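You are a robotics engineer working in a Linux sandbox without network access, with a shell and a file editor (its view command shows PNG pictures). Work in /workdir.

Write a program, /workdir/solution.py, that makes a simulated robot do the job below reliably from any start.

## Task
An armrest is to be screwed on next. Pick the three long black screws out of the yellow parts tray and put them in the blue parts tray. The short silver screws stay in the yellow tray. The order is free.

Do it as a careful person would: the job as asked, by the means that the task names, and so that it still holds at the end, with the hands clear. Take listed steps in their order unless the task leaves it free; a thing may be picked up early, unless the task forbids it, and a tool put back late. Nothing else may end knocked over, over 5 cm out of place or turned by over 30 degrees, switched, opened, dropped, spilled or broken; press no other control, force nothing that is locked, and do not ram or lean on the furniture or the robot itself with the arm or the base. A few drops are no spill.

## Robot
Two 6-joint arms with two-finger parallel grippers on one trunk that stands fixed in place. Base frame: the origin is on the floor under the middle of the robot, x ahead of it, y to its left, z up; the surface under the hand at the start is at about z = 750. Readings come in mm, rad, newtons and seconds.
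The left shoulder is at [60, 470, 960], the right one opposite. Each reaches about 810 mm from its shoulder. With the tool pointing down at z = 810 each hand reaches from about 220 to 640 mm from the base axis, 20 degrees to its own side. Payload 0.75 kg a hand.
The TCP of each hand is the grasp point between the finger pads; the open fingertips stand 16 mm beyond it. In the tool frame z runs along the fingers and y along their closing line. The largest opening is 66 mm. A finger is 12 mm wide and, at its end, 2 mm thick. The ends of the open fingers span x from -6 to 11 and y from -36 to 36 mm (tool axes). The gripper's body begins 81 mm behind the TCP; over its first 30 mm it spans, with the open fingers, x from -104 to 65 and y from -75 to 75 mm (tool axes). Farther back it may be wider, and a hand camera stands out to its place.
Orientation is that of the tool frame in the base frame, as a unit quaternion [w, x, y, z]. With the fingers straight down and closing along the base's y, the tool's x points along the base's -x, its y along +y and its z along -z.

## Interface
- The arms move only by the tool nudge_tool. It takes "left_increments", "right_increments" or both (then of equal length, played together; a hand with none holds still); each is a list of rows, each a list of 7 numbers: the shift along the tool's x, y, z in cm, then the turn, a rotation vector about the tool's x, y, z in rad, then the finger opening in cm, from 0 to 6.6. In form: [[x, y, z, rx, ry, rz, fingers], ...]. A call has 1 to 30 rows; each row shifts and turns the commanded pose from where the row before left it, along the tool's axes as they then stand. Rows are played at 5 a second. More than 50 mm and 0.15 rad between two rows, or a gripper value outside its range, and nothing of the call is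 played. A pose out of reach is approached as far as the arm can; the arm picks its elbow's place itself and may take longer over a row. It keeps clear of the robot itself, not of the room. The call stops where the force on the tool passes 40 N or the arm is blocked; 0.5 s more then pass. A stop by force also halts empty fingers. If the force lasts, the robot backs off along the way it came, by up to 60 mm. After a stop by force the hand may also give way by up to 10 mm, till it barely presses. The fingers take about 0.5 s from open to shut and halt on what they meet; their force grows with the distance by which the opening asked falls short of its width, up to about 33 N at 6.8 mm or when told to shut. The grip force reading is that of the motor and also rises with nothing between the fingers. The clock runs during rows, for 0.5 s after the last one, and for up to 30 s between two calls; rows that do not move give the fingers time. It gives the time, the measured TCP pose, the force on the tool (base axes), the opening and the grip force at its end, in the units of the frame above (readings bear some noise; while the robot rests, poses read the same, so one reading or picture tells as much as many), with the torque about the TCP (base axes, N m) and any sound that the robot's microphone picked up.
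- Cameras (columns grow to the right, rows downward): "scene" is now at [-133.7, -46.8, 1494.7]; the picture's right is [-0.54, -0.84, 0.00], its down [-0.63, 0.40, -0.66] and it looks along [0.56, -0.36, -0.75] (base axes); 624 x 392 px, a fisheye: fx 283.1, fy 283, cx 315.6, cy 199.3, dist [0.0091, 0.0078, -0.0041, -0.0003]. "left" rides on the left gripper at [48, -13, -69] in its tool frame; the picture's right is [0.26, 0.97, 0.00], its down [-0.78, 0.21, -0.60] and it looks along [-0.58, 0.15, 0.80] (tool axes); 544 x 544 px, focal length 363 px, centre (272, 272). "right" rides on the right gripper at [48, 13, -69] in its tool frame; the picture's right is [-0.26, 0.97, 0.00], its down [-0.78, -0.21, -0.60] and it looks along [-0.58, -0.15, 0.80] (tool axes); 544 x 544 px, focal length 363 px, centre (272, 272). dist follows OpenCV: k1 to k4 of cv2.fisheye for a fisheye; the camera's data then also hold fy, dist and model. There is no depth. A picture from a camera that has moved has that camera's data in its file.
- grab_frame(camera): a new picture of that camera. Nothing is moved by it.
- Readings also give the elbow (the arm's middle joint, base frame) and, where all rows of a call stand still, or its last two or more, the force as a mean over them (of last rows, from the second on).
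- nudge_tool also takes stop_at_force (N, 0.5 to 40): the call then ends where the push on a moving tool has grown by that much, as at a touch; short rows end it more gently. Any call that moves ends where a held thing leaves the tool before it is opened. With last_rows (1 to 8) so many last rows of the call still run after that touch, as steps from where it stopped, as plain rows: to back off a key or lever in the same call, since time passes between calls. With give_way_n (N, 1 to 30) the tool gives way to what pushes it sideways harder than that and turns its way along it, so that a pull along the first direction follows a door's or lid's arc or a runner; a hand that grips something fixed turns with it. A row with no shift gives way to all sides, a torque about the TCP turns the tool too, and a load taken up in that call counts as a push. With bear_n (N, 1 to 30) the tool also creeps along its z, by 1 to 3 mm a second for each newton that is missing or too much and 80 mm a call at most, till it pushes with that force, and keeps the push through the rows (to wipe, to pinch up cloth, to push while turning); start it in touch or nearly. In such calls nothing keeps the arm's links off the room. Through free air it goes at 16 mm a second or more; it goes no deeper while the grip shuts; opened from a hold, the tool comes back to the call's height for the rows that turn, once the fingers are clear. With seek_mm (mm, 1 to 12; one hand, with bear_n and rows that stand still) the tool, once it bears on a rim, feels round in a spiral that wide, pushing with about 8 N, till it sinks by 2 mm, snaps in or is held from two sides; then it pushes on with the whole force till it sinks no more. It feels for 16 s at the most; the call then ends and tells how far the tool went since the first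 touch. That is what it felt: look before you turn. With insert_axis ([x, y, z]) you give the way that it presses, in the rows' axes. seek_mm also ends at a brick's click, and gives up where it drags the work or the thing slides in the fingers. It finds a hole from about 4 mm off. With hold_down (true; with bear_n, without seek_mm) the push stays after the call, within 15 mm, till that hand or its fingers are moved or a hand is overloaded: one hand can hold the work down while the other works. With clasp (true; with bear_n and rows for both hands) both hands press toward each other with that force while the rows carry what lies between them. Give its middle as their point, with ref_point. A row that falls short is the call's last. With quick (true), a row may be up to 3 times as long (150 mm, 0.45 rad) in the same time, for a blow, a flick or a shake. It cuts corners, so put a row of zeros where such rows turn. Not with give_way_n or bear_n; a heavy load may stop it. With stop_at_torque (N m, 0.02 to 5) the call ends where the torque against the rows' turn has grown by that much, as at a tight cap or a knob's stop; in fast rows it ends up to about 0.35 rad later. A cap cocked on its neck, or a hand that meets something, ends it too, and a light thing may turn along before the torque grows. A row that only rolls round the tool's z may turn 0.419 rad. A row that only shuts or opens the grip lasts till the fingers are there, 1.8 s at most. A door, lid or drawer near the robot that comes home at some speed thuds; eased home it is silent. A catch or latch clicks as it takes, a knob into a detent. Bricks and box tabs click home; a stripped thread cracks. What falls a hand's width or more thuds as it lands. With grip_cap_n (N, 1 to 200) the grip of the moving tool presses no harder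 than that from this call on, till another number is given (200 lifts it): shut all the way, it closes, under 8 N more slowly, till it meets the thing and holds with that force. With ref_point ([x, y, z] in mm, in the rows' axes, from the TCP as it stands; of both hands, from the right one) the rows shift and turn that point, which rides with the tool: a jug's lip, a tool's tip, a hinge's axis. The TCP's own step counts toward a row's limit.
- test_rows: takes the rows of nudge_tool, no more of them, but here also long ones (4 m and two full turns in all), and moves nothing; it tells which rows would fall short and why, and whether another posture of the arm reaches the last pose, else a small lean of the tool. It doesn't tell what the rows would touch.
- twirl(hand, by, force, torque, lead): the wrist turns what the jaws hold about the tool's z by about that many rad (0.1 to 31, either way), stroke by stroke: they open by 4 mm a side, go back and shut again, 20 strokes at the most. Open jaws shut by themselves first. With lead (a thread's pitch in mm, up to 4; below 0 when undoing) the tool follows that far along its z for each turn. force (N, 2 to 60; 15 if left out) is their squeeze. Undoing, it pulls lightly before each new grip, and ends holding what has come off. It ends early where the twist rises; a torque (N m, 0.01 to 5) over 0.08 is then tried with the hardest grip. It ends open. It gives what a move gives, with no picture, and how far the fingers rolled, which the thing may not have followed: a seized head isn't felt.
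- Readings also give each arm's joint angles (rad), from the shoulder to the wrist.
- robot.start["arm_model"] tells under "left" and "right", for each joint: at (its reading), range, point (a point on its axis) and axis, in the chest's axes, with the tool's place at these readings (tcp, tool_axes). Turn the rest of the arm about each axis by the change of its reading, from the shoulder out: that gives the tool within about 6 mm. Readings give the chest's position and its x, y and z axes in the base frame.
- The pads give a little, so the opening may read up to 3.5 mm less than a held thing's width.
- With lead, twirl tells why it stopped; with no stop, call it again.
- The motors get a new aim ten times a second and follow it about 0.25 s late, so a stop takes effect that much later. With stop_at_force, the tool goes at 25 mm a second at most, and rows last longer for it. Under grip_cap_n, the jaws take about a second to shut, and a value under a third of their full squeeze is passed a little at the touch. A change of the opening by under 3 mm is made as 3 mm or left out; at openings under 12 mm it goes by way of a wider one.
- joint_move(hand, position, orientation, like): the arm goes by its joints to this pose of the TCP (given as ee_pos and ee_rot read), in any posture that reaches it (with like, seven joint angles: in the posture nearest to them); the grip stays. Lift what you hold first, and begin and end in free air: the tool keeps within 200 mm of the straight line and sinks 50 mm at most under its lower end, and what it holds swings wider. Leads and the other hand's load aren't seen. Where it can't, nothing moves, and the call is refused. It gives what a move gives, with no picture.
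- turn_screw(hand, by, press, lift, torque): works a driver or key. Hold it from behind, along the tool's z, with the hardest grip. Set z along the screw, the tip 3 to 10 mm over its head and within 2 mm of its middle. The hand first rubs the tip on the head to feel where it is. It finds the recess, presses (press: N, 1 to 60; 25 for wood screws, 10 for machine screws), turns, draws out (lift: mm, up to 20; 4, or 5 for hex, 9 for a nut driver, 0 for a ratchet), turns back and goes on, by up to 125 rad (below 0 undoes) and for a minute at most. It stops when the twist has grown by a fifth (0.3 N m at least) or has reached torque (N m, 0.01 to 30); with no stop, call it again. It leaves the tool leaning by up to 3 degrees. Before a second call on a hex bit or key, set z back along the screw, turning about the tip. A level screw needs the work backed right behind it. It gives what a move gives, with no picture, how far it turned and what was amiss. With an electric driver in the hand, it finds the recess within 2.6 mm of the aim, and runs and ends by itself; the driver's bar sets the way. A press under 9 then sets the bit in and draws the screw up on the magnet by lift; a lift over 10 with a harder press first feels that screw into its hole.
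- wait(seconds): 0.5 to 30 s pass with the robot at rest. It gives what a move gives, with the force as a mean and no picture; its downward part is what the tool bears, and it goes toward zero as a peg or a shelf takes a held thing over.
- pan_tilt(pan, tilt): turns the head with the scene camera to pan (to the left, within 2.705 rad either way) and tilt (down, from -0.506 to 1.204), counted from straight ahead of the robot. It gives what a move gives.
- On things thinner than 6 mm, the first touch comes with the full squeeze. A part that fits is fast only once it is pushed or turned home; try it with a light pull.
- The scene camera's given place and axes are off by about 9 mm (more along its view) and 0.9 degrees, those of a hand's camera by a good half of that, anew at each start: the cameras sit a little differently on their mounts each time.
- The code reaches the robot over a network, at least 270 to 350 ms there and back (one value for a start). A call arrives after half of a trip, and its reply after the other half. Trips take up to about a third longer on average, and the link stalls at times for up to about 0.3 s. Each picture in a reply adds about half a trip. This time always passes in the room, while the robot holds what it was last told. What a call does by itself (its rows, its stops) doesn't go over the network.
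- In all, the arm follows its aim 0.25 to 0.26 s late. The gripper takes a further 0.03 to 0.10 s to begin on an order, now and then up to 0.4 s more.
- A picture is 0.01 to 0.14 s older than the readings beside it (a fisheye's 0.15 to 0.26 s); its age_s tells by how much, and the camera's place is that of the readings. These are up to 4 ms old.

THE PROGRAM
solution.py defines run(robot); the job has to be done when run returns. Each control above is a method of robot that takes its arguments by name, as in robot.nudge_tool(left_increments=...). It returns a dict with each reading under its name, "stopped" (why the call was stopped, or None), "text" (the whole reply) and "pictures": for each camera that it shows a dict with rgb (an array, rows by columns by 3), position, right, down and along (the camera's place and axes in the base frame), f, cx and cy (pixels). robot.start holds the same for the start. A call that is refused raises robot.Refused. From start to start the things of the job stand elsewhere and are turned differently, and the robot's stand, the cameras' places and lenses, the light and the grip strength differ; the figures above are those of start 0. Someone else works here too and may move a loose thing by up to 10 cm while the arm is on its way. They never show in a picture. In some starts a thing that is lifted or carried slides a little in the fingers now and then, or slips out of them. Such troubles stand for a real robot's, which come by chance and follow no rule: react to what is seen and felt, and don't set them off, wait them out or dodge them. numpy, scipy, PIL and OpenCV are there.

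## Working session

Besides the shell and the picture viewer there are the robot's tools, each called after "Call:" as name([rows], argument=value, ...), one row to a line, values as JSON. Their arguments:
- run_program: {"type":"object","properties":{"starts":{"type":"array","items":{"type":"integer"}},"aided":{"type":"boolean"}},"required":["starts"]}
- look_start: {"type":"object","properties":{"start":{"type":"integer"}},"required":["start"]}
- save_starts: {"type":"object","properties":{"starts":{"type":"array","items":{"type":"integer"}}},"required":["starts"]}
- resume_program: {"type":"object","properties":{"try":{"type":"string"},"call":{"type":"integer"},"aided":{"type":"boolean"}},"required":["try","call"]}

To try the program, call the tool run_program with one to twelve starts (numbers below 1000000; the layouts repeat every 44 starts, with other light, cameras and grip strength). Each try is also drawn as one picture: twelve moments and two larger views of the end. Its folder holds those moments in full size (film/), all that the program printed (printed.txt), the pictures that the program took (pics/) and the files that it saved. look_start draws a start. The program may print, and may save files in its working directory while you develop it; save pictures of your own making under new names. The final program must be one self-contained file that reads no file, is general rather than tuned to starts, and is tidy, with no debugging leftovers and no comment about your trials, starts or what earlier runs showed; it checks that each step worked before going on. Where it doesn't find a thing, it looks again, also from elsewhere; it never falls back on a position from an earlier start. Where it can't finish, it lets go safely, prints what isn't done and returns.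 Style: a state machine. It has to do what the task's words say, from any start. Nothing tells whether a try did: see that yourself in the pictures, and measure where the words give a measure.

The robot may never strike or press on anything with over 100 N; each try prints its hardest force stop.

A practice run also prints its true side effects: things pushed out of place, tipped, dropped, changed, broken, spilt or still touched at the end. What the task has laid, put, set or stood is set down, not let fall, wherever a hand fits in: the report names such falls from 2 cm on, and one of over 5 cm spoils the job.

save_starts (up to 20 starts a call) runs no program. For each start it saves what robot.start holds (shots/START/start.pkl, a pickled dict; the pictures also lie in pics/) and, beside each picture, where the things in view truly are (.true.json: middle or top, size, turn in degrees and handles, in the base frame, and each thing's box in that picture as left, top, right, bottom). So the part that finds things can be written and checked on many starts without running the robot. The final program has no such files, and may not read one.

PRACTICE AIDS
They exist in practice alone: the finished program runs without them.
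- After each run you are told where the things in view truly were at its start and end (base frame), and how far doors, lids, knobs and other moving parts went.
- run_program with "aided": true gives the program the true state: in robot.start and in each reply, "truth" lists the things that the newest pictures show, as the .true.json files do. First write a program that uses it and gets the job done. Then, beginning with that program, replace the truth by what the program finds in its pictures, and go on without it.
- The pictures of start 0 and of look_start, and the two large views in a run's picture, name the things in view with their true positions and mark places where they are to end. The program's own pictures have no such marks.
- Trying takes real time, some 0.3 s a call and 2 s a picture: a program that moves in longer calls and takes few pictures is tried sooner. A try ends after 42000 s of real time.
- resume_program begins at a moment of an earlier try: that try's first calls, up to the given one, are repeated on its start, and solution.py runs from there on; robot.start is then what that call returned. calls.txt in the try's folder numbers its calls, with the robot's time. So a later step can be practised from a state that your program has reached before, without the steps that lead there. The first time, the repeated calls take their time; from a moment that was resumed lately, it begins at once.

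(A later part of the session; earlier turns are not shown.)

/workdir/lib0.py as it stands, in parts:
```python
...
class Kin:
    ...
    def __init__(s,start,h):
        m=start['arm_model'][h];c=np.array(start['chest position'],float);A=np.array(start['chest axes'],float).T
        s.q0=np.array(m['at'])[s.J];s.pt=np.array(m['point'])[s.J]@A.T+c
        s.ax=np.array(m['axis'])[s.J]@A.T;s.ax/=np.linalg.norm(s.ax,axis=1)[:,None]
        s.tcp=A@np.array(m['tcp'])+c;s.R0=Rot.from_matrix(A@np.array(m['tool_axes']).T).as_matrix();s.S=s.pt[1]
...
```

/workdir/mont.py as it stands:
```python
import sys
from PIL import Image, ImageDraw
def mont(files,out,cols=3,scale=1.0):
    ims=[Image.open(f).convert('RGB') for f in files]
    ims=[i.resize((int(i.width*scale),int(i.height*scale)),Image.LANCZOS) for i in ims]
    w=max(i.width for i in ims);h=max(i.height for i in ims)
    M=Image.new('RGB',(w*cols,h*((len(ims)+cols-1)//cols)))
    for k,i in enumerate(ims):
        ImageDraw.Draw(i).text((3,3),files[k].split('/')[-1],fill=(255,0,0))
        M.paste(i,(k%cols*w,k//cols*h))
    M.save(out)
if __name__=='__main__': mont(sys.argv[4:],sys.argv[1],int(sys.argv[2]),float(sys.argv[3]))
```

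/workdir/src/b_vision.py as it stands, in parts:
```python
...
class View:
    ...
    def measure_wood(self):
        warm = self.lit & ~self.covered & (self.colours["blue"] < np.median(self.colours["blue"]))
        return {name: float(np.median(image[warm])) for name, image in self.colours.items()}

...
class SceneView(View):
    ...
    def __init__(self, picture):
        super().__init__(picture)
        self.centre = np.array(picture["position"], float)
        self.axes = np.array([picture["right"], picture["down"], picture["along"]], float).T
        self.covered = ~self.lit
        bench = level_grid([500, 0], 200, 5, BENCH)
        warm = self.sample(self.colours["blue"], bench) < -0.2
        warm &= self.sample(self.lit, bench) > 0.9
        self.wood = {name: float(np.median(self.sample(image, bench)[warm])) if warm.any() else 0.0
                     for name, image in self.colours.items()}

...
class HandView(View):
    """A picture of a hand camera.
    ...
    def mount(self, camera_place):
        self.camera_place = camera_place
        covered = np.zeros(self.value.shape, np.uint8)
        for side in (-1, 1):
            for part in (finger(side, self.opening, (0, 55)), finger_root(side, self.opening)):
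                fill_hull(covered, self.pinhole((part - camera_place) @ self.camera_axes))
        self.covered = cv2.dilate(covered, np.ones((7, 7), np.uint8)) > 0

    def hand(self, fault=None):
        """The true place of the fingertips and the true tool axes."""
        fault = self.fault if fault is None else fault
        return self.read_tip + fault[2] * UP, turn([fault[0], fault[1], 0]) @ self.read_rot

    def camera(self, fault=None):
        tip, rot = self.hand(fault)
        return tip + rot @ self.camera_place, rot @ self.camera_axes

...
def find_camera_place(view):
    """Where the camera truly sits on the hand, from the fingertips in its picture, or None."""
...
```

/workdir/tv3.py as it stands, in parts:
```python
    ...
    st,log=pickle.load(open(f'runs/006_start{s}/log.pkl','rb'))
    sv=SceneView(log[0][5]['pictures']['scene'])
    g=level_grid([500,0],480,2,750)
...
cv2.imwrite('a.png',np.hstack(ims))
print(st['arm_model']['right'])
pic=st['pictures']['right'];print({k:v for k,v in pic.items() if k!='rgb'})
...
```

View /workdir/a.png

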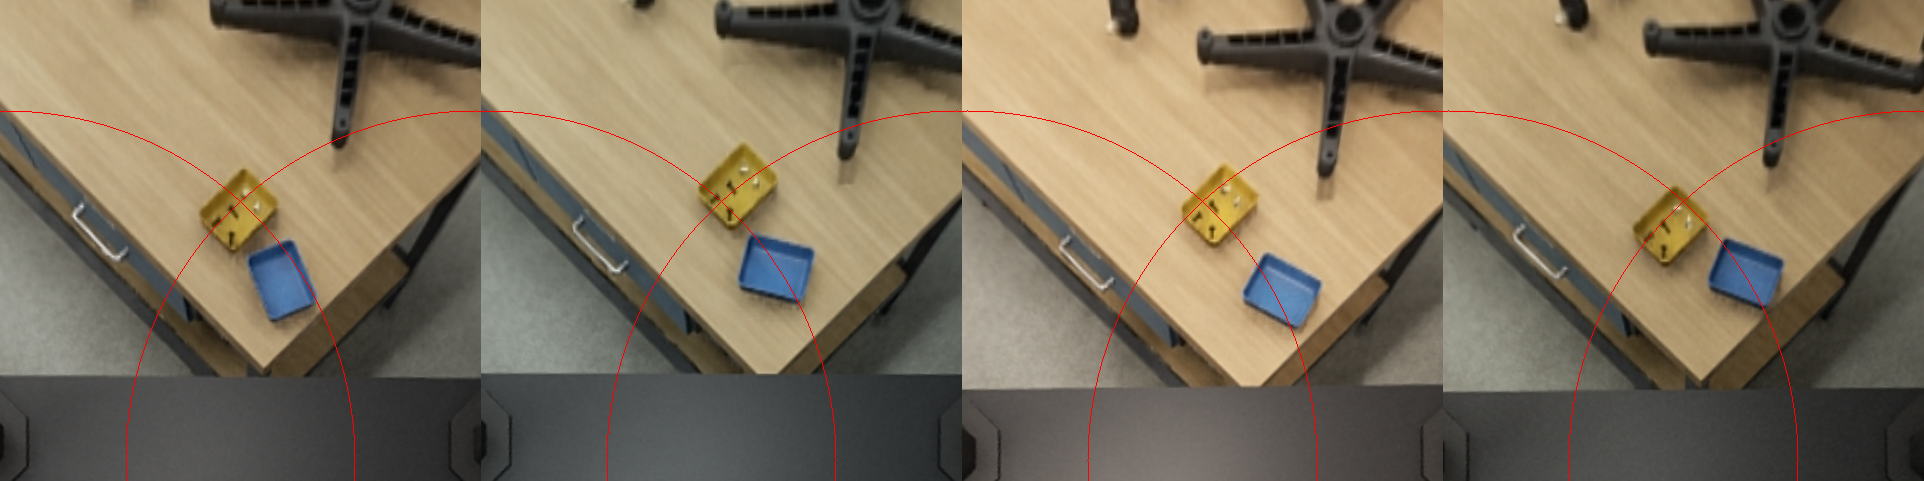

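```bash
cd /workdir && for s in 9 10 32; do python - <<EOF
import json
seen=set()
for c in('scene','left','right'):
    for t in json.load(open(f'shots/$s/pics/000_{c}.true.json'))['things']:
        k=(t['name'],tuple(t['centre']),t.get('yaw'))
        if k not in seen and 'of the base' not in t['name']: seen.add(k);print($s,k,t.get('size'))
EOF
done; python mont.py a.png 3 1 shots/9/pics/000_scene.png shots/10/pics/000_scene.png shots/32/pics/000_scene.png; cat shots/*/pics/*.true.json | grep -o '"name": "[^"]*"' | sort | uniq -c
```

```text
9 ('long screw', (428.0, 168.0, 759.0), -63.0) [13.0, 13.0, 24.0]
9 ('parts tray', (526.0, -143.0, 763.0), -77.0) [130.0, 100.0, 26.0]
9 ('long screw', (428.0, 124.0, 759.0), -16.0) [13.0, 13.0, 24.0]
9 ('long screw', (468.0, 157.0, 759.0), 31.0) [13.0, 13.0, 24.0]
9 ('parts tray', (470.0, 146.0, 763.0), 0.0) [130.0, 100.0, 26.0]
9 ('short screw', (510.0, 166.0, 759.0), -140.0) [13.0, 13.0, 18.0]
9 ('short screw', (507.0, 132.0, 759.0), -93.0) [13.0, 13.0, 18.0]
9 ('spares drawer', (485.0, 290.0, 625.0), None) None
9 ('castor', (611.0, 472.0, 776.0), 80.0) [18.0, 18.0, 24.0]
10 ('long screw', (670.0, 207.0, 759.0), -108.0) [13.0, 13.0, 24.0]
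10 ('parts tray', (474.0, -14.0, 763.0), -110.0) [130.0, 100.0, 26.0]
10 ('long screw', (639.0, 176.0, 759.0), -61.0) [13.0, 13.0, 24.0]
10 ('long screw', (691.0, 171.0, 759.0), -14.0) [13.0, 13.0, 24.0]
32 ('long screw', (440.0, 102.0, 759.0), -63.0) [13.0, 13.0, 24.0]
32 ('parts tray', (480.0, -65.0, 763.0), 161.0) [130.0, 100.0, 26.0]
32 ('long screw', (440.0, 58.0, 759.0), -16.0) [13.0, 13.0, 24.0]
32 ('long screw', (480.0, 91.0, 759.0), 31.0) [13.0, 13.0, 24.0]
32 ('parts tray', (482.0, 80.0, 763.0), 0.0) [130.0, 100.0, 26.0]
32 ('short screw', (522.0, 100.0, 759.0), -140.0) [13.0, 13.0, 18.0]
      3 "name": "castor"
      3 "name": "fifth swivel hood of the base"
      3 "name": "fifth twin wheel of the base"
      3 "name": "five-star base"
    315 "name": "long screw"
    273 "name": "parts tray"
    183 "name": "short screw"
      3 "name": "spares drawer"
      3 "name": "third swivel hood of the base"
```

View /workdir/a.png

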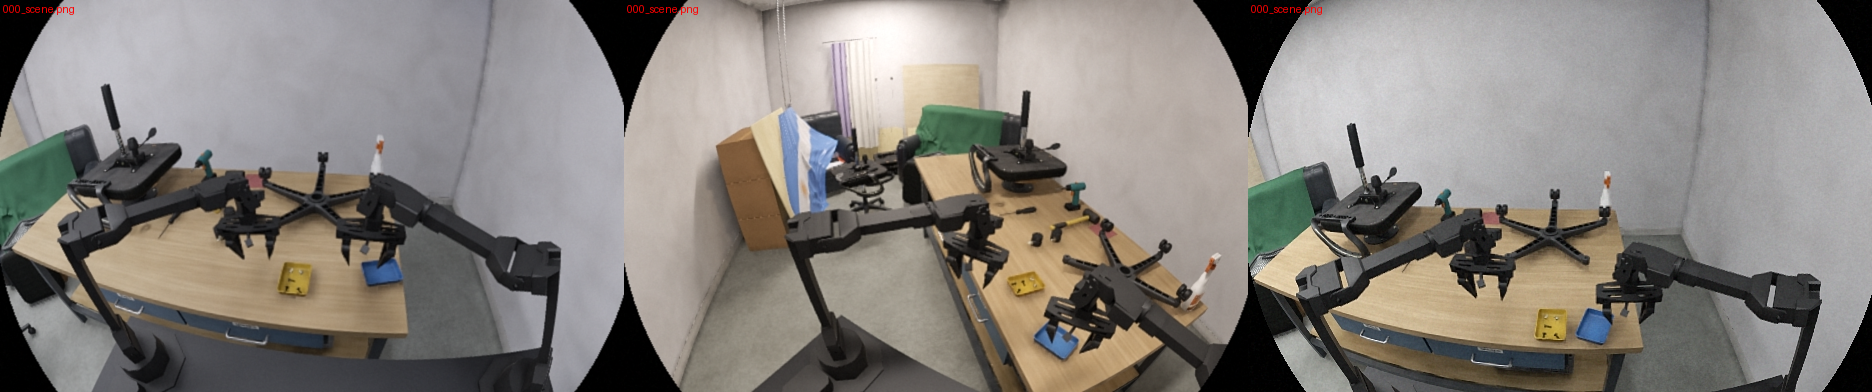

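```bash
cd /workdir && cat > src/a_head.py <<'EOF'
"""Move the three long black screws from the yellow parts tray to the blue one.

The scene camera finds the two trays roughly. Everything finer comes from a hand camera, which is
calibrated on its own fingertips; the rim of a tray in the same picture tells how far the hand
truly lies from its reading. Where no one hand reaches both a screw and the blue tray, the screw
is laid on the bench for the other hand. Lengths are in mm and angles in rad, in the base frame
unless a name or comment says otherwise.
"""
from dataclasses import dataclass, replace
from enum import Enum, auto

import cv2
import numpy as np
from scipy.ndimage import map_coordinates
from scipy.optimize import least_squares
from scipy.spatial.transform import Rotation

# ---------------------------------------------------------------- the things and the hand

SCREWS_WANTED = 3
BENCH = 750.0
RIM = BENCH + 26.0
TRAY_FLOOR = BENCH + 3.5
TRAY_HALF = np.array([65.0, 50.0])
TRAY_CORNER = 12.0
TRAY_WALL = 3.0

SCREW_TILT = np.radians(10)        # a lying screw rests on its tip and the edge of its head
SHANK_HEIGHT = 4.7                 # of the middle of the shank over what the screw lies on
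SHANK_PROFILE = [(-10.0, 2.3), (-9.3, 2.9), (10.0, 2.9)]           # (along the axis, radius)
HEAD_PROFILE = [(10.0, 5.6), (10.8, 6.3), (12.0, 6.1), (13.2, 4.7), (14.0, 2.4)]

TIP = np.array([3.5, 0.0, 16.0])   # the point between the fingertips, from the TCP in tool axes
UP = np.array([0.0, 0.0, 1.0])
FINGERS_DOWN = np.diag([-1.0, 1.0, -1.0])
WIDE_OPEN = 66.0
GRASP_OPEN = 18.0
ON_SHANK = 6.0


def turn(vector):
    return Rotation.from_rotvec(vector).as_matrix()


def turn_between(first, second):
    """The rotation vector, in the axes of `first`, that takes `first` to `second`."""
    return Rotation.from_matrix(first.T @ second).as_rotvec()


def length(vectors):
    return np.linalg.norm(vectors, axis=-1)


def unit(vectors):
    return vectors / np.maximum(length(vectors)[..., None], 1e-9)


def wrapped(angle):
    return (angle + np.pi) % (2 * np.pi) - np.pi


def placed(points, x, y, yaw, z):
    """Points given in a thing's own frame, once it stands at x, y, z and is turned by yaw."""
    cos, sin = np.cos(yaw), np.sin(yaw)
    return points @ np.array([[cos, sin, 0], [-sin, cos, 0], [0, 0, 1]]) + [x, y, z]


def level_grid(middle, half_size, step, z):
    """A square of points at height z; x runs along its columns and y along its rows."""
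    offsets = np.arange(-half_size, half_size + step / 2, step)
    x, y = np.meshgrid(middle[0] + offsets, middle[1] + offsets)
    return np.stack([x, y, np.full_like(x, z, dtype=float)], axis=-1)


def finger(side, opening, heights):
    """Corners of one finger's cross sections so far back from its end (from TIP, tool axes)."""
    return np.array([[x, side * (opening / 2 + y), -h] for h in heights
                     for x in (5.0 + 0.2 * h, -4.9 - 0.36 * h) for y in (0.1 * h, 1.7 + 0.445 * h)])


def fingers(opening, heights):
    return np.vstack([finger(side, opening, heights) for side in (-1, 1)])


def finger_root(side, opening):
    """Corners of the block that a finger stands on (from TIP, tool axes)."""
    return np.array([[x, side * (opening / 2 + y), -h] for x, h in
                     [(14, 41), (22, 47), (24, 54), (20, 66), (-28, 66)] for y in (4, 26)])


def screw_part(profile):
    """Surface points of a turned part of a lying screw whose head points along +x."""
    around = np.linspace(0, 2 * np.pi, 16, endpoint=False)
    points = np.array([[u, r * np.cos(a), r * np.sin(a)] for u, r in profile for a in around])
    return points @ turn([0, -SCREW_TILT, 0]).T + SHANK_HEIGHT * UP


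SCREW_PARTS = [screw_part(SHANK_PROFILE), screw_part(HEAD_PROFILE)]
SCREW_AXIS = np.array([np.cos(SCREW_TILT), 0.0, np.sin(SCREW_TILT)])
SCREW_ENDS = np.outer([-9.0, 11.0], SCREW_AXIS) + SHANK_HEIGHT * UP
SCREW_END_RADII = np.array([3.0, 6.5])
TRAY_TOP = np.array([[*(np.multiply(corner, TRAY_HALF - TRAY_CORNER)
                        + TRAY_CORNER * np.array([np.cos(a), np.sin(a)])), RIM - BENCH]
                     for k, corner in enumerate([(1, 1), (-1, 1), (-1, -1), (1, -1)])
                     for a in np.linspace(k, k + 1, 6) * np.pi / 2])
TRAY_BODY = np.vstack([TRAY_TOP, TRAY_TOP * [1, 1, 0]])


@dataclass
class Tray:
    colour: str
    xy: np.ndarray
    yaw: float

    def outside_by(self, points):
        """The level distance of points from the tray's outline, below zero inside it."""
        cos, sin = np.cos(self.yaw), np.sin(self.yaw)
        local = (points[..., :2] - self.xy) @ np.array([[cos, -sin], [sin, cos]])
        beyond = np.abs(local) - (TRAY_HALF - TRAY_CORNER)
        return length(np.maximum(beyond, 0)) + np.minimum(beyond.max(axis=-1), 0) - TRAY_CORNER

    def holds(self, point):
        return bool(self.outside_by(point) < 0)


@dataclass(eq=False)
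class Screw:
    xy: np.ndarray      # the middle of the shank
    yaw: float          # from the tip towards the head
    floor: float        # the height of what it lies on

    def placed(self, points):
        return placed(points, *self.xy, self.yaw, self.floor)

    def carried(self, before, after):
        """Where the screw is once the tray that it lies in has gone from one place to another."""
        turned = after.yaw - before.yaw
        xy = placed(np.append(self.xy - before.xy, 0), *after.xy, turned, 0)[:2]
        return replace(self, xy=xy, yaw=self.yaw + turned)


def floor_under(point, trays):
    return TRAY_FLOOR if any(tray.holds(point) for tray in trays) else BENCH


class Setback(Exception):
    """A step did not work out as planned."""


class Slipped(Setback):
    """The screw has left the fingers."""


EOF
cat > src/c_arm.py <<'EOF'
# ---------------------------------------------------------------- moving

# What friction lets each joint differ from its aim by, from the waist to the wrist's roll. A joint
# that turns forward sits at the first figure and one that turns back at the second.
LAG_FORWARD = np.array([-0.003, -0.002, -0.007, -0.004, -0.004, -0.004])
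LAG_BACK = np.array([0.003, 0.038, 0.007, 0.004, 0.004, 0.004])
ROW_SHIFT, ROW_TURN, ROWS_PER_CALL = 45.0, 0.14, 30


class Chain:
    """The links of an arm: waist, shoulder, elbow, and a wrist that rolls, bends and rolls."""

    def __init__(self, start, hand):
        model = start["arm_model"][hand]
        shoulder, elbow, wrist = np.array(model["point"])[[1, 3, 5]]
        self.shoulder = shoulder + start["chest position"]
        self.upper_arm, self.forearm = length(elbow - shoulder), length(wrist - elbow)
        self.hand = TIP + [0, 0, length(model["tcp"] - wrist)]

    def stretch(self, tip, rot):
        """The distance from the shoulder to the wrist."""
        return length(tip - rot @ self.hand - self.shoulder)

    def pose(self, joints):
        waist, shoulder, elbow = joints[:3]
        upper, fore = (Rotation.from_euler("ZY", [waist, angle]).as_matrix()
                       for angle in (shoulder, shoulder + elbow))
        rot = fore @ Rotation.from_euler("ZYZ", joints[3:]).as_matrix()
        wrist = self.shoulder + upper[:, 2] * self.upper_arm + fore[:, 2] * self.forearm
        return wrist + rot @ self.hand, rot

    def joints(self, tip, rot):
        """The joint angles for one pose or many; out of reach, for the nearest to it."""
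        a, b = self.upper_arm, self.forearm
        wrist = tip - rot @ self.hand - self.shoulder
        span = np.clip(length(wrist), 100, a + b - 5)
        waist = np.arctan2(wrist[..., 1], wrist[..., 0])
        shoulder = (np.arctan2(length(wrist[..., :2]), wrist[..., 2])
                    - np.arccos((a * a + span * span - b * b) / (2 * a * span)))
        elbow = np.arccos((span * span - a * a - b * b) / (2 * a * b))
        fore = Rotation.from_euler("ZY", np.stack([waist, shoulder + elbow], axis=-1)).as_matrix()
        m = np.swapaxes(fore, -1, -2) @ rot
        return np.stack([waist, shoulder, elbow, np.arctan2(m[..., 1, 2], m[..., 0, 2]),
                         np.arccos(np.clip(m[..., 2, 2], -1, 1)),
                         np.arctan2(m[..., 2, 1], -m[..., 2, 0])], axis=-1)


def camera_pose(picture):
    axes = np.array([picture["right"], picture["down"], picture["along"]], float).T
    return np.array(picture["position"], float), Rotation.from_matrix(axes).as_matrix()


class Arm:
    """One arm with its camera. `tip` and `rot` are where it truly is, as far as that is known."""

    def __init__(self, robot, hand):
        self.robot, self.hand = robot, hand
        self.chain = Chain(robot.start, hand)
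        self.fault = np.zeros(3)
        self.read(robot.start)
        self.aim, self.lag = (self.read_tip, self.read_rot), np.zeros(6)
        self.asked_opening, self.holding = WIDE_OPEN, False
        centre, axes = camera_pose(robot.start["pictures"][hand])
        self.camera_axes = self.read_rot.T @ axes
        self.stated_place = self.camera_place = (centre - self.read_tip) @ self.read_rot
        self.calibrated, self.wood = False, None

    def read(self, reply):
        w, x, y, z = reply[f"{self.hand}_ee_rot"]
        self.read_rot = Rotation.from_quat([x, y, z, w]).as_matrix()
        self.read_tip = reply[f"{self.hand}_ee_pos"] + self.read_rot @ TIP
        self.opening = reply[f"{self.hand}_grip_width"]

    @property
    def tip(self):
        return self.read_tip + self.fault[2] * UP

    @property
    def rot(self):
        return turn([*self.fault[:2], 0]) @ self.read_rot

    def look(self):
        picture = self.robot.grab_frame(camera=self.hand)["pictures"][self.hand]
        centre, axes = camera_pose(picture)
        self.read_rot = axes @ self.camera_axes.T
        self.read_tip = centre - self.read_rot @ self.stated_place
        view = HandView(picture, self)
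        if not self.calibrated and not self.holding:
            place = find_camera_place(view)
            if place is not None:
                self.camera_place, self.calibrated = place, True
                view.mount(place)
        if self.wood is None:
            self.wood = view.wood = view.measure_wood()
        return view

    def move(self, tip, rot, opening=None, pace=40.0, touching=False):
        """Take the fingertips along a straight line, at about `pace` mm a row.

        Friction can read as a force that stops a call in free air, so one stop is tried again.
        """
        if opening is not None:
            self.asked_opening = opening
        for _ in range(2):
            aims, lag = self.path(tip - self.fault[2] * UP, turn([*self.fault[:2], 0]).T @ rot, pace)
            if self.play(aims):
                self.lag = lag
                if not touching:
                    self.correct_aim()
                return
        raise Setback(f"the {self.hand} arm was stopped")

    def grip(self, opening):
        self.asked_opening = opening
        if not self.play([self.aim] * 3):
            raise Setback(f"the {self.hand} fingers were stopped")

    def path(self, tip, rot, pace):
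        """The aims that lead the reading to a pose despite friction, and the joints' lag there."""
        chain, lag = self.chain, self.lag
        first, last = chain.joints(self.read_tip, self.read_rot), chain.joints(tip, rot)
        rows = max(length(tip - self.read_tip) / pace, np.abs(last - first).max() / 0.16)
        aims, before = [], first
        for part in (1 - np.cos(np.linspace(0, np.pi, int(1.3 * rows) + 4)[1:])) / 2:
            joints = chain.joints(self.read_tip + part * (tip - self.read_tip),
                                  chain.pose(first + part * (last - first))[1])
            lag = np.clip(lag - 12 * (joints - before), LAG_FORWARD, LAG_BACK)
            aims.append(chain.pose(joints - lag))
            before = joints
        return aims + aims[-1:], lag

    def play(self, aims):
        """Send the aim through these poses. Returns whether all rows were played."""
        rows = []
        for (tip, rot), (next_tip, next_rot) in zip([self.aim] + aims, aims):
            shift = next_tip - next_rot @ TIP - tip + rot @ TIP
            twist = turn_between(rot, next_rot)
            count = int(max(length(shift) / ROW_SHIFT, length(twist) / ROW_TURN)) + 1
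            rows += [[*(shift @ rot @ turn(twist * k / count) / count / 10).tolist(),
                      *(twist / count).tolist(), self.asked_opening / 10] for k in range(count)]
        whole = True
        for call in np.array_split(np.array(rows), -(-len(rows) // ROWS_PER_CALL)):
            reply = self.robot.nudge_tool(**{f"{self.hand}_increments": call.tolist()})
            self.read(reply)
            whole = not reply["stopped"] and "out of reach" not in reply["text"]
            if not whole:
                break
        if whole:
            self.aim = aims[-1]
        else:
            self.aim, self.lag = (self.read_tip, self.read_rot), np.zeros(6)
        if self.holding and self.opening < 1.0:
            self.holding = False
            raise Slipped("the screw slipped out of the fingers")
        return whole

    def correct_aim(self):
        """Rows only change the aim, so keep the record of it in step with where the arm rests.

        The lag is steady only where the shoulder has been sinking; elsewhere just gross errors count.
        """
        tip, rot = self.chain.pose(self.chain.joints(self.read_tip, self.read_rot) - self.lag)
        error = tip - self.aim[0]
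        if self.lag[1] == LAG_FORWARD[1] or length(error) > 12:
            self.aim = (self.aim[0] + 0.7 * error,
                        self.aim[1] @ turn(0.7 * turn_between(self.aim[1], rot)))

    def rise(self, height):
        """Draw the fingers back along their own line until their ends are that high."""
        if self.tip[2] < height - 3:
            axis = self.rot[:, 2]
            self.move(self.tip + axis * (height - self.tip[2]) / axis[2], self.rot, pace=20.0)

    def park(self):
        place = np.array([330.0, 400.0 * np.sign(self.chain.shoulder[1]), 1005.0])
        if length(self.tip - place) > 30:
            self.rise(RIM + 60)
            self.move(place, FINGERS_DOWN, WIDE_OPEN)


EOF
cat > src/d_plan.py <<'EOF'
# ---------------------------------------------------------------- planning

# The lowest corners of the hand's body: its camera, its rail and its bracket (from TIP, tool axes).
HAND_BODY = np.array([[x, side * y, z] for side in (-1, 1) for x, y, z in
                      [(57, 30, -85), (15, 75, -97), (-25, 75, -97), (-107, 25, -106)]], float)
SURVEY_RAY = np.array([-np.sin(0.35), 0.0, np.cos(0.35)])     # clear of the fingers, tool axes
SURVEY_DISTANCE = 220.0
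WORST_COST = 30.0


@dataclass
class Plan:
    tip: np.ndarray
    rot: np.ndarray
    cost: float

    def back(self, distance):
        """The place so far back along the fingers' line."""
        return self.tip - distance * self.rot[:, 2]

    def at_height(self, z):
        return self.back((self.tip[2] - z) / self.rot[2, 2])

    def following(self, before, after):
        """The same pose with respect to a screw or tray that is now seen at another place."""
        turned = wrapped(after.yaw - before.yaw)
        tip = placed(self.tip - [*before.xy, 0], *after.xy, turned, 0)
        return Plan(tip, turn(turned * UP) @ self.rot, self.cost)


def hand_turns(arm, point, heading, sideways):
    """Tool orientations of all headings, upright or leaning outward and up to `sideways` off that."""
    outward = np.arctan2(*(point[:2] - arm.chain.shoulder[:2])[::-1])
    leans = [np.zeros(3)] + [lean * np.array([np.sin(way), -np.cos(way), 0])
                             for way in outward + np.arange(-sideways, sideways + 0.1, np.pi / 9)
                             for lean in np.radians(np.arange(4, 45, 4))]
    headings = turn(np.outer(heading + np.arange(36) * np.pi / 18, UP)) @ FINGERS_DOWN
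    return (turn(leans)[:, None] @ headings).reshape(-1, 3, 3)


def carried_points(points, tips, rots):
    """Points of the hand (from TIP, tool axes) for each of many poses."""
    return tips[:, None] + points @ np.swapaxes(rots, 1, 2)


def excess(value, limit, scale):
    return (np.maximum(value - limit, 0) / scale) ** 2


def posture_cost(arm, tips, rots):
    """How hard poses are on the arm: stretched out, leaning, or near the end of the wrist's roll."""
    stretch = arm.chain.stretch(tips, rots)
    roll = np.abs(arm.chain.joints(tips, rots)[:, 5])
    cost = excess(stretch, 550, 22) + excess(np.arccos(-rots[:, 2, 2].clip(-1, 1)), 0, 0.5)
    return np.where((stretch > 596) | (roll > 2.85), np.inf, cost + excess(roll, 1.6, 1.5))


def wall_gap(points, trays, target):
    """The room between points and the trays, for a hand that works at `target`."""
    gap = np.inf
    for tray in trays:
        outside = tray.outside_by(points)
        level = -TRAY_WALL - outside if tray.holds(target) else outside
        gap = np.minimum(gap, np.maximum(level, points[..., 2] - RIM))
    return gap


def crowding_cost(tips, rots, trays, screws, target):
    """How near the open fingers come to walls and other screws, and the body to what is below."""
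    points = carried_points(fingers(GRASP_OPEN, np.arange(0, 55, 3.0)), tips, rots)
    cost = excess(-wall_gap(points, trays, target).min(axis=1), -5, 3)
    for screw in screws:
        gaps = length(points[:, :, None] - screw.placed(SCREW_ENDS)) - SCREW_END_RADII
        cost += excess(-gaps.min(axis=(1, 2)), -7, 5)
    body = carried_points(HAND_BODY, tips, rots)
    room = body[..., 2] - BENCH
    for tray in trays:
        room = np.minimum(room, np.maximum(tray.outside_by(body) - 15, body[..., 2] - RIM))
    return cost + excess(-room.min(axis=1), -18, 4)


def cheapest(tips, rots, cost, further_cost):
    """The best pose, or None. `further_cost` is slow, so it is asked only while it can matter."""
    best, order = Plan(None, None, WORST_COST), np.argsort(cost)
    for batch in np.array_split(order, len(order) // 300 + 1):
        if cost[batch[0]] >= best.cost:
            break
        total = cost[batch] + further_cost(tips[batch], rots[batch])
        if total.min() < best.cost:
            best = Plan(tips[batch[total.argmin()]], rots[batch[total.argmin()]], total.min())
    return best if best.cost < WORST_COST else None


def roll_cost(arm, tips, rots):
    """How far the wrist has to roll from where it is."""
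    now = arm.chain.joints(arm.tip, arm.rot)[5]
    return 0.1 * np.abs(arm.chain.joints(tips, rots)[:, 5] - now)


def plan_survey(arm, point, shunned=()):
    """A pose whose camera looks steeply down on a point, not from the `shunned` orientations."""
    rots = hand_turns(arm, point, 0.0, 0.0)
    rays = rots @ SURVEY_RAY
    tips = [*point[:2], TRAY_FLOOR] - SURVEY_DISTANCE * rays - rots @ arm.camera_place
    cost = (posture_cost(arm, tips, rots) + excess(np.arccos(-rays[:, 2].clip(-1, 1)), 0.15, 0.25)
            + roll_cost(arm, tips, rots))
    for rot in shunned:
        cost += 8 * np.maximum(rots[:, :, 0] @ rot[:, 0], 0) ** 2
    return cheapest(tips, rots, cost, lambda tips, _: excess(-tips[:, 2], -RIM - 70, 10))


def plan_grasp(arm, screw, trays, others):
    """A pose with the shank between the fingers, beside the head, and their ends on the floor."""
    rots = hand_turns(arm, screw.xy, screw.yaw, np.pi)
    along = turn(screw.yaw * UP) @ SCREW_AXIS
    askew = np.arcsin(np.abs(rots[:, :, 1] @ along))
    rots, askew = rots[askew < 0.5], askew[askew < 0.5]
    middle = screw.placed(SHANK_HEIGHT * UP)

    def tips_at(grips):
        drop = -(rots @ fingers(ON_SHANK, [0]).T)[:, 2].min(axis=1)
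        depth = (screw.floor + drop - grips[:, 2]) / rots[:, 2, 2]
        return grips + depth[:, None] * rots[:, :, 2]

    ends = carried_points(fingers(ON_SHANK, [0, 9]), tips_at(np.tile(middle, (len(rots), 1))), rots)
    shift = 8.0 - ((ends - middle) @ along).max(axis=1)
    tips = tips_at(middle + shift[:, None] * along)
    cost = (posture_cost(arm, tips, rots) + excess(askew, 0, 0.25) + excess(-shift, 1, 3)
            + excess(np.abs(rots[:, 2, 1]), 0, 0.3))

    def further_cost(tips, rots):
        ends = screw.placed(SCREW_ENDS)
        rays = unit(carried_points(arm.camera_place[None], tips, rots) - ends)
        at_rim = ends + rays * (RIM - 0.1 - ends[:, 2:]) / np.maximum(rays[..., 2:], 0.1)
        hidden = np.clip(-wall_gap(at_rim, trays, screw.xy), 0, None) > 0
        return (crowding_cost(tips, rots, trays, others, screw.xy) + 4 * hidden.sum(axis=1)
                + excess(np.arccos(rays[:, 0, 2].clip(-1, 1)), 0.5, 0.4))

    return cheapest(tips, rots, cost, further_cost)


def plan_set_down(arm, held, spots, trays, others):
    """A pose that lays a screw with its ends at `held` (from TIP, tool axes) on one of the spots."""
    turns = hand_turns(arm, spots[0], 0.0, np.pi / 9)
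    heights = (turns @ held.T)[:, 2] - SCREW_END_RADII
    lowest = np.minimum(heights.min(axis=1), (turns @ fingers(ON_SHANK, [0]).T)[:, 2].min(axis=1))
    fall = (heights - lowest[:, None]).mean(axis=1)
    offsets = np.column_stack([-(turns @ held.mean(axis=0))[:, :2], -lowest])
    tips, rots = (spots[:, None] + offsets).reshape(-1, 3), np.tile(turns, (len(spots), 1, 1))
    cost = (posture_cost(arm, tips, rots) + roll_cost(arm, tips, rots)
            + np.tile(excess(fall, 0, 4), len(spots)) + excess(np.abs(rots[:, 2, 1]), 0, 0.5))

    def further_cost(tips, rots):
        ends = carried_points(held, tips, rots)
        gap = (wall_gap(ends, trays, spots[0]) - SCREW_END_RADII).min(axis=1)
        cost = crowding_cost(tips, rots, trays, others, spots[0]) + excess(-gap, -14, 5)
        for screw in others:
            apart = length(ends[:, :, None] - screw.placed(SCREW_ENDS)).min(axis=(1, 2))
            cost += excess(-apart, -28, 8)
        return cost

    return cheapest(tips, rots, cost, further_cost)


def spots_in(tray):
    spots = np.array([[x, y, 0] for x in (0, -19, 19, -38, 38) for y in (0, -20, 20)], float)
    return placed(spots, *tray.xy, tray.yaw, TRAY_FLOOR)


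EOF
cat > tp.py <<'EOF'
import sys,pickle,time,json
exec(''.join(open(f'src/{f}.py').read() for f in('a_head','b_vision','c_arm','d_plan')))
np.set_printoptions(linewidth=200,suppress=True,precision=1)
class Rb: pass
def layout(s):
    T={};S={}
    for c in('scene','left','right'):
        for t in json.load(open(f'shots/{s}/pics/000_{c}.true.json'))['things']:
            if t['name']=='parts tray':T[tuple(t['centre'][:2])]=t['yaw']
    T=sorted(T.items(),key=lambda kv:kv[1] not in(-45,0))
    if s==10:T=[((686,162),-45)]+T
    return [Tray(c,np.array(k,float),np.radians(y)) for c,(k,y) in zip(('yellow','blue'),T)]
if __name__=='__main__':
  for s in (map(int,sys.argv[1:]) if len(sys.argv)>1 else range(44)):
    rb=Rb();rb.start=pickle.load(open(f'shots/{s}/start.pkl','rb'));arms=[Arm(rb,h) for h in('left','right')]
    for a in arms:
        q=a.chain.joints(a.read_tip,a.read_rot);qq=np.array(rb.start[a.hand+'_joint angles'])[[0,1,3,4,5,6]]
        assert np.abs(q-qq-[0,.197,-.197,0,0,0]).max()<.02,(q,qq)
    Y,B=layout(s);t0=time.time()
    sc=[Screw(placed(np.array([x,y,0]),*Y.xy,Y.yaw,0)[:2],Y.yaw+np.radians(a),TRAY_FLOOR) for x,y,a in((-44.5,22.5,353),(-44,-23,40),(-2.3,10,87))]
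    o=f'{s:2d} '
    for a in arms:
        o+=a.hand[0]+': '
        for x in sc:
            p=plan_grasp(a,x,[Y,B],[y for y in sc if y is not x])
            o+=(f'{p.cost:4.1f}(l{np.degrees(np.arccos(-p.rot[2,2])):2.0f} b{np.degrees(np.arcsin(abs(p.rot[2,1]))):2.0f} D{a.chain.stretch(p.tip,p.rot):.0f}) ' if p else ' '*9+'-'+' '*9)
        held=np.array([[-9,0,-3],[11,0,-6.5]])
        p=plan_set_down(a,held,spots_in(B),[Y,B],[]);o+=f'put {p.cost:4.1f} ' if p else 'put   -  '
        for T in(Y,B):
            p=plan_survey(a,T.xy);o+=f'{p.cost:4.1f} ' if p else '  -  '
    print(o,f'{time.time()-t0:.1f}')
EOF
python tp.py
```

```text
Traceback (most recent call last):
  File "/workdir/tp.py", line 18, in <module>
    assert np.abs(q-qq-[0,.197,-.197,0,0,0]).max()<.02,(q,qq)
           ^^^^^^^^^^^^^^^^^^^^^^^^^^^^^^^^^^^^^^^^^^^
AssertionError: (array([-1.1,  0.7,  0.8, -0. ,  1.7, -1.1]), array([1.1, 0.5, 1. , 0. , 1.7, 1.1]))
```

```bash
cd /workdir && sed -i 's/assert np.abs(q-qq-\[0,.197,-.197,0,0,0\]).max()<.02/assert np.abs(abs(q-[0,.197,-.197,0,0,0])-abs(qq)).max()<.02/' tp.py && python tp.py
```

```text
 0 l: 11.6(l24 b 2 D585) 20.3(l28 b 3 D576) 10.6(l36 b35 D585) put  3.1  2.4  1.7 r:  2.1(l20 b18 D560)  4.1(l 8 b 8 D570)  0.9(l16 b 0 D562) put  0.0  0.9  0.6  0.3
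 1 l:  6.2(l20 b 4 D547)  9.0(l12 b 2 D585)  3.6(l28 b23 D564) put  1.6  1.4  1.2 r:  6.0(l32 b32 D574) 10.8(l16 b13 D588)  3.2(l32 b 2 D566) put  0.0  1.4  0.6  0.3
 2 l: 13.7(l24 b 4 D594) 20.3(l32 b 1 D570) 12.0(l36 b35 D593) put  6.6  2.7  2.9 r:  7.5(l32 b31 D589) 11.3(l20 b10 D576)  4.1(l32 b 1 D575) put  0.0  1.5  0.6  0.3
 3 l:  6.8(l16 b 5 D570)  9.4(l16 b 2 D582)  3.8(l32 b22 D564) put  8.4  1.7  3.8 r:          -                  -                  -         put  0.0  5.1  0.6  0.2
 4 l:  6.5(l20 b12 D559)  9.6(l12 b 1 D587)  3.7(l28 b24 D565) put  2.1  1.4  1.5 r:  3.9(l28 b28 D563)  7.1(l12 b 7 D577)  1.9(l28 b 8 D555) put  0.0  1.2  0.6  0.3
 5 l: 19.7(l36 b11 D581) 24.3(l32 b 1 D592) 23.6(l44 b44 D593) put  1.8  3.5  1.4 r:  7.2(l36 b35 D577) 11.6(l20 b 9 D576)  3.9(l32 b 9 D579) put  0.0  1.6  0.6  0.2
 6 l:  3.4(l 4 b 4 D589)  5.9(l 8 b 4 D571)  1.8(l20 b18 D557) put  0.8  1.0  1.1 r:  7.1(l32 b32 D584) 11.9(l20 b12 D580)  3.8(l32 b 3 D574) put  0.0  1.5  0.6  0.3
 7 l:  5.9(l16 b 8 D571) 11.3(l12 b 0 D593)  4.1(l24 b24 D575) put  0.3  1.4  0.8 r:  1.2(l16 b14 D556)  2.8(l 8 b 6 D562)  0.4(l12 b 1 D556) put  0.0  0.7  0.6  0.3
 8 l:  4.5(l12 b 1 D565)  7.4(l12 b 3 D573)  2.8(l24 b18 D567) put 11.6  1.3  4.4 r:          -         23.6(l32 b 8 D593)  8.5(l44 b 3 D589) put  0.0  2.6  0.6  0.2
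 9 l:  0.2(l 8 b 4 D505)  1.3(l28 b 2 D531)  0.0(l 4 b 0 D524) put 13.1  0.6  4.9 r: 23.2(l40 b23 D596) 21.0(l32 b 4 D592)          -         put  0.0  3.2  0.7  0.2
10 l:  9.6(l24 b 8 D575) 12.6(l20 b 3 D578)  6.4(l36 b21 D582) put  1.2  2.1  1.1 r:          -                  -                  -         put  0.5   -   0.9  0.2
11 l:  5.8(l16 b 8 D571) 11.2(l12 b 0 D593)  4.1(l24 b24 D575) put  2.9  1.4  1.7 r:  1.2(l16 b14 D556)  2.8(l 8 b 6 D562)  0.4(l12 b 1 D556) put  0.0  0.8  0.6  0.3
12 l:  6.7(l16 b 5 D568)  9.3(l16 b 2 D581)  3.8(l32 b23 D562) put  5.2  1.5  2.5 r:          -                  -                  -         put  0.0  4.7  0.6  0.2
13 l:  0.6(l 4 b 4 D563)  4.2(l 4 b 3 D556)  0.7(l12 b11 D558) put  3.0  0.8  1.6 r:  7.7(l32 b32 D589) 12.5(l20 b13 D585)  3.7(l32 b 6 D579) put  0.0  1.6  0.6  0.3
14 l:  6.2(l16 b 1 D569)  9.1(l12 b 3 D588)  3.6(l28 b21 D570) put  7.8  1.6  3.4 r:          -                  -                  -         put  0.0  3.8  0.6  0.2
15 l: 16.4(l28 b 4 D595) 21.8(l32 b 1 D583) 17.3(l40 b39 D595) put  3.0  3.1  1.7 r:  7.1(l36 b35 D577) 11.4(l20 b 9 D576)  3.8(l32 b 9 D578) put  0.0  1.6  0.6  0.3
16 l:  5.8(l16 b 8 D571) 11.1(l12 b 0 D592)  4.1(l24 b24 D574) put  0.4  1.4  0.8 r:  1.4(l16 b14 D561)  3.1(l12 b 8 D566)  0.6(l12 b 1 D561) put  0.0  0.8  0.6  0.3
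17 l:  5.3(l16 b 2 D563)  8.8(l12 b 3 D585)  3.5(l28 b22 D566) put  6.4  1.4  2.7 r: 16.7(l44 b41 D591) 22.2(l32 b 7 D587)  7.8(l44 b 2 D584) put  0.0  2.4  0.6  0.3
18 l:  0.2(l 8 b 4 D539)  1.9(l12 b 4 D557)  0.0(l 4 b 2 D549) put  1.6  0.6  1.2 r:  8.1(l36 b35 D583) 13.7(l20 b14 D592)  3.4(l40 b 1 D562) put  0.0  1.7  0.6  0.3
19 l: 10.2(l24 b 4 D578) 16.3(l24 b 3 D594)  8.1(l32 b31 D588) put  2.0  2.3  1.5 r:  7.1(l36 b34 D577) 11.3(l20 b10 D576)  3.9(l32 b 5 D576) put  0.0  1.5  0.6  0.3
20 l:  1.8(l 4 b 4 D576)  5.0(l 4 b 3 D571)  1.3(l16 b14 D562) put  0.6  0.9  0.9 r:          -                  -         18.2(l44 b 5 D591) put  0.0  2.7  0.7  0.2
21 l:  6.3(l16 b 2 D574) 10.6(l12 b 3 D596)  4.4(l28 b22 D577) put  8.7  1.6  3.3 r: 17.6(l44 b41 D595) 22.6(l32 b 7 D591) 11.1(l44 b16 D587) put  0.0  2.6  0.6  0.3
22 l: 24.5(l40 b 6 D586) 29.4(l40 b 5 D586)          -         put  1.5  4.0  1.2 r:  7.3(l36 b35 D578) 12.0(l16 b 9 D591)  2.9(l40 b10 D560) put  0.0  1.6  0.6  0.2
23 l:  9.0(l24 b 7 D570) 12.5(l20 b 2 D574)  6.0(l32 b19 D588) put  3.9  2.0  2.2 r:          -                  -                  -         put  0.0   -   0.6  0.2
24 l:  6.3(l20 b11 D549)  8.7(l12 b 1 D578)  3.1(l24 b21 D567) put  3.8  1.3  2.0 r:  2.9(l24 b24 D559)  5.3(l 8 b 7 D572)  1.2(l20 b 2 D562) put  0.0  0.9  0.6  0.3
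25 l:  5.8(l16 b 9 D570) 11.0(l12 b 0 D592)  4.0(l24 b24 D574) put  0.5  1.4  0.9 r:  1.5(l16 b14 D563)  3.2(l 8 b 7 D560)  0.6(l16 b 1 D549) put  0.0  0.8  0.6  0.3
26 l:  7.9(l16 b 6 D581) 10.4(l16 b 3 D590)  4.3(l32 b21 D573) put  0.0  1.8  0.6 r:          -                  -                  -         put  0.7 10.2  0.9  0.2
27 l:  6.5(l16 b 1 D570)  9.2(l16 b 2 D579)  3.7(l28 b20 D572) put  0.0  1.5  0.7 r:          -                  -                  -         put  0.0  4.0  0.6  0.2
28 l: 29.2(l40 b 3 D594)          -                  -         put 10.7  4.8  4.2 r:  3.2(l24 b23 D565)  5.6(l 8 b 6 D573)  1.6(l24 b 3 D557) put  0.0  1.0  0.6  0.2
29 l:  6.6(l16 b 5 D567)  9.2(l16 b 2 D580)  3.8(l28 b20 D572) put  3.6  1.5  2.0 r:          -                  -                  -         put  0.5  4.3  0.9  0.2
30 l:  1.1(l 4 b 4 D569)  4.8(l 4 b 3 D567)  1.0(l12 b12 D562) put  2.2  0.9  1.4 r:  3.2(l24 b24 D564)  5.9(l 8 b 7 D578)  1.4(l20 b 3 D565) put  0.0  0.9  0.6  0.3
31 l:  6.5(l20 b11 D559) 10.1(l12 b 1 D589)  3.9(l28 b24 D566) put  5.5  1.4  2.6 r:  2.9(l24 b24 D559)  5.2(l 8 b 7 D572)  1.3(l20 b 1 D562) put  0.0  0.9  0.6  0.4
32 l:  0.3(l 8 b 2 D556)  2.6(l24 b 9 D552)  0.2(l 4 b 3 D553) put  2.7  0.7  1.8 r: 10.5(l28 b25 D589) 12.4(l16 b 7 D587)  6.0(l32 b17 D587) put  0.2  1.9  0.7  0.3
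33 l: 10.2(l24 b 4 D577) 16.2(l24 b 3 D593)  8.1(l32 b31 D587) put  3.7  2.3  2.1 r:  7.0(l36 b34 D577) 11.3(l20 b10 D575)  3.8(l32 b 5 D575) put  0.0  1.5  0.6  0.3
34 l: 10.0(l24 b 4 D576) 15.9(l24 b 3 D592)  7.8(l32 b31 D586) put  4.5  2.3  2.3 r:  7.0(l36 b34 D577) 11.3(l20 b10 D575)  3.8(l32 b 0 D574) put  0.0  1.5  0.6  0.3
35 l:  6.5(l20 b11 D560) 10.8(l12 b 0 D591)  4.0(l24 b24 D574) put  0.8  1.4  0.9 r:  1.9(l20 b17 D557)  3.6(l 8 b 7 D567)  0.7(l16 b 1 D556) put  0.0  0.8  0.6  0.3
36 l:  0.7(l 4 b 4 D563)  4.3(l 4 b 3 D557)  0.7(l12 b11 D559) put  0.8  0.8  0.9 r:  7.3(l36 b36 D576) 12.4(l20 b13 D584)  3.1(l36 b 7 D567) put  0.0  1.5  0.6  0.3
37 l:  6.9(l16 b 5 D572)  9.6(l16 b 3 D583)  3.8(l32 b22 D565) put  0.1  1.6  0.8 r:          -                  -                  -         put  0.0  5.5  0.7  0.2
38 l:  0.3(l 8 b 6 D553)  3.0(l 8 b 3 D565)  0.2(l 8 b 6 D555) put  0.7  0.7  0.8 r:  8.2(l32 b32 D592) 13.0(l20 b13 D588)  4.0(l36 b 6 D566) put  0.0  1.6  0.6  0.3
39 l:  6.0(l20 b 3 D547)  8.9(l12 b 2 D585)  3.5(l28 b23 D564) put  5.0  1.4  2.5 r:  7.2(l32 b32 D584) 11.8(l20 b11 D580)  4.0(l32 b 2 D576) put  0.0  1.5  0.6  0.3
40 l: 24.6(l40 b 6 D587) 29.5(l40 b 6 D586)          -         put   -   4.1  8.2 r:  7.4(l36 b35 D579) 12.2(l16 b 9 D592)  3.9(l36 b 9 D570) put  0.0  1.7  0.6  0.2
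41 l: 11.2(l24 b 4 D585) 18.3(l28 b 4 D592)  9.4(l32 b31 D595) put  5.0  2.4  2.4 r:  6.8(l36 b34 D575) 11.0(l20 b10 D573)  3.6(l32 b 6 D573) put  0.0  1.4  0.6  0.3
42 l: 19.1(l36 b11 D576) 22.4(l32 b 1 D587) 22.7(l44 b44 D588) put  5.3  3.2  2.5 r:  7.6(l32 b31 D589) 11.6(l20 b 9 D576)  4.2(l32 b 2 D577) put  0.0  1.6  0.6  0.3
43 l:  6.1(l20 b 4 D542)  8.2(l12 b 2 D580)  3.3(l24 b20 D571) put  1.2  1.4  1.2 r:  6.9(l32 b32 D582) 11.6(l20 b11 D578)  3.8(l36 b 2 D561) put  0.0  1.5  0.6  0.3
```

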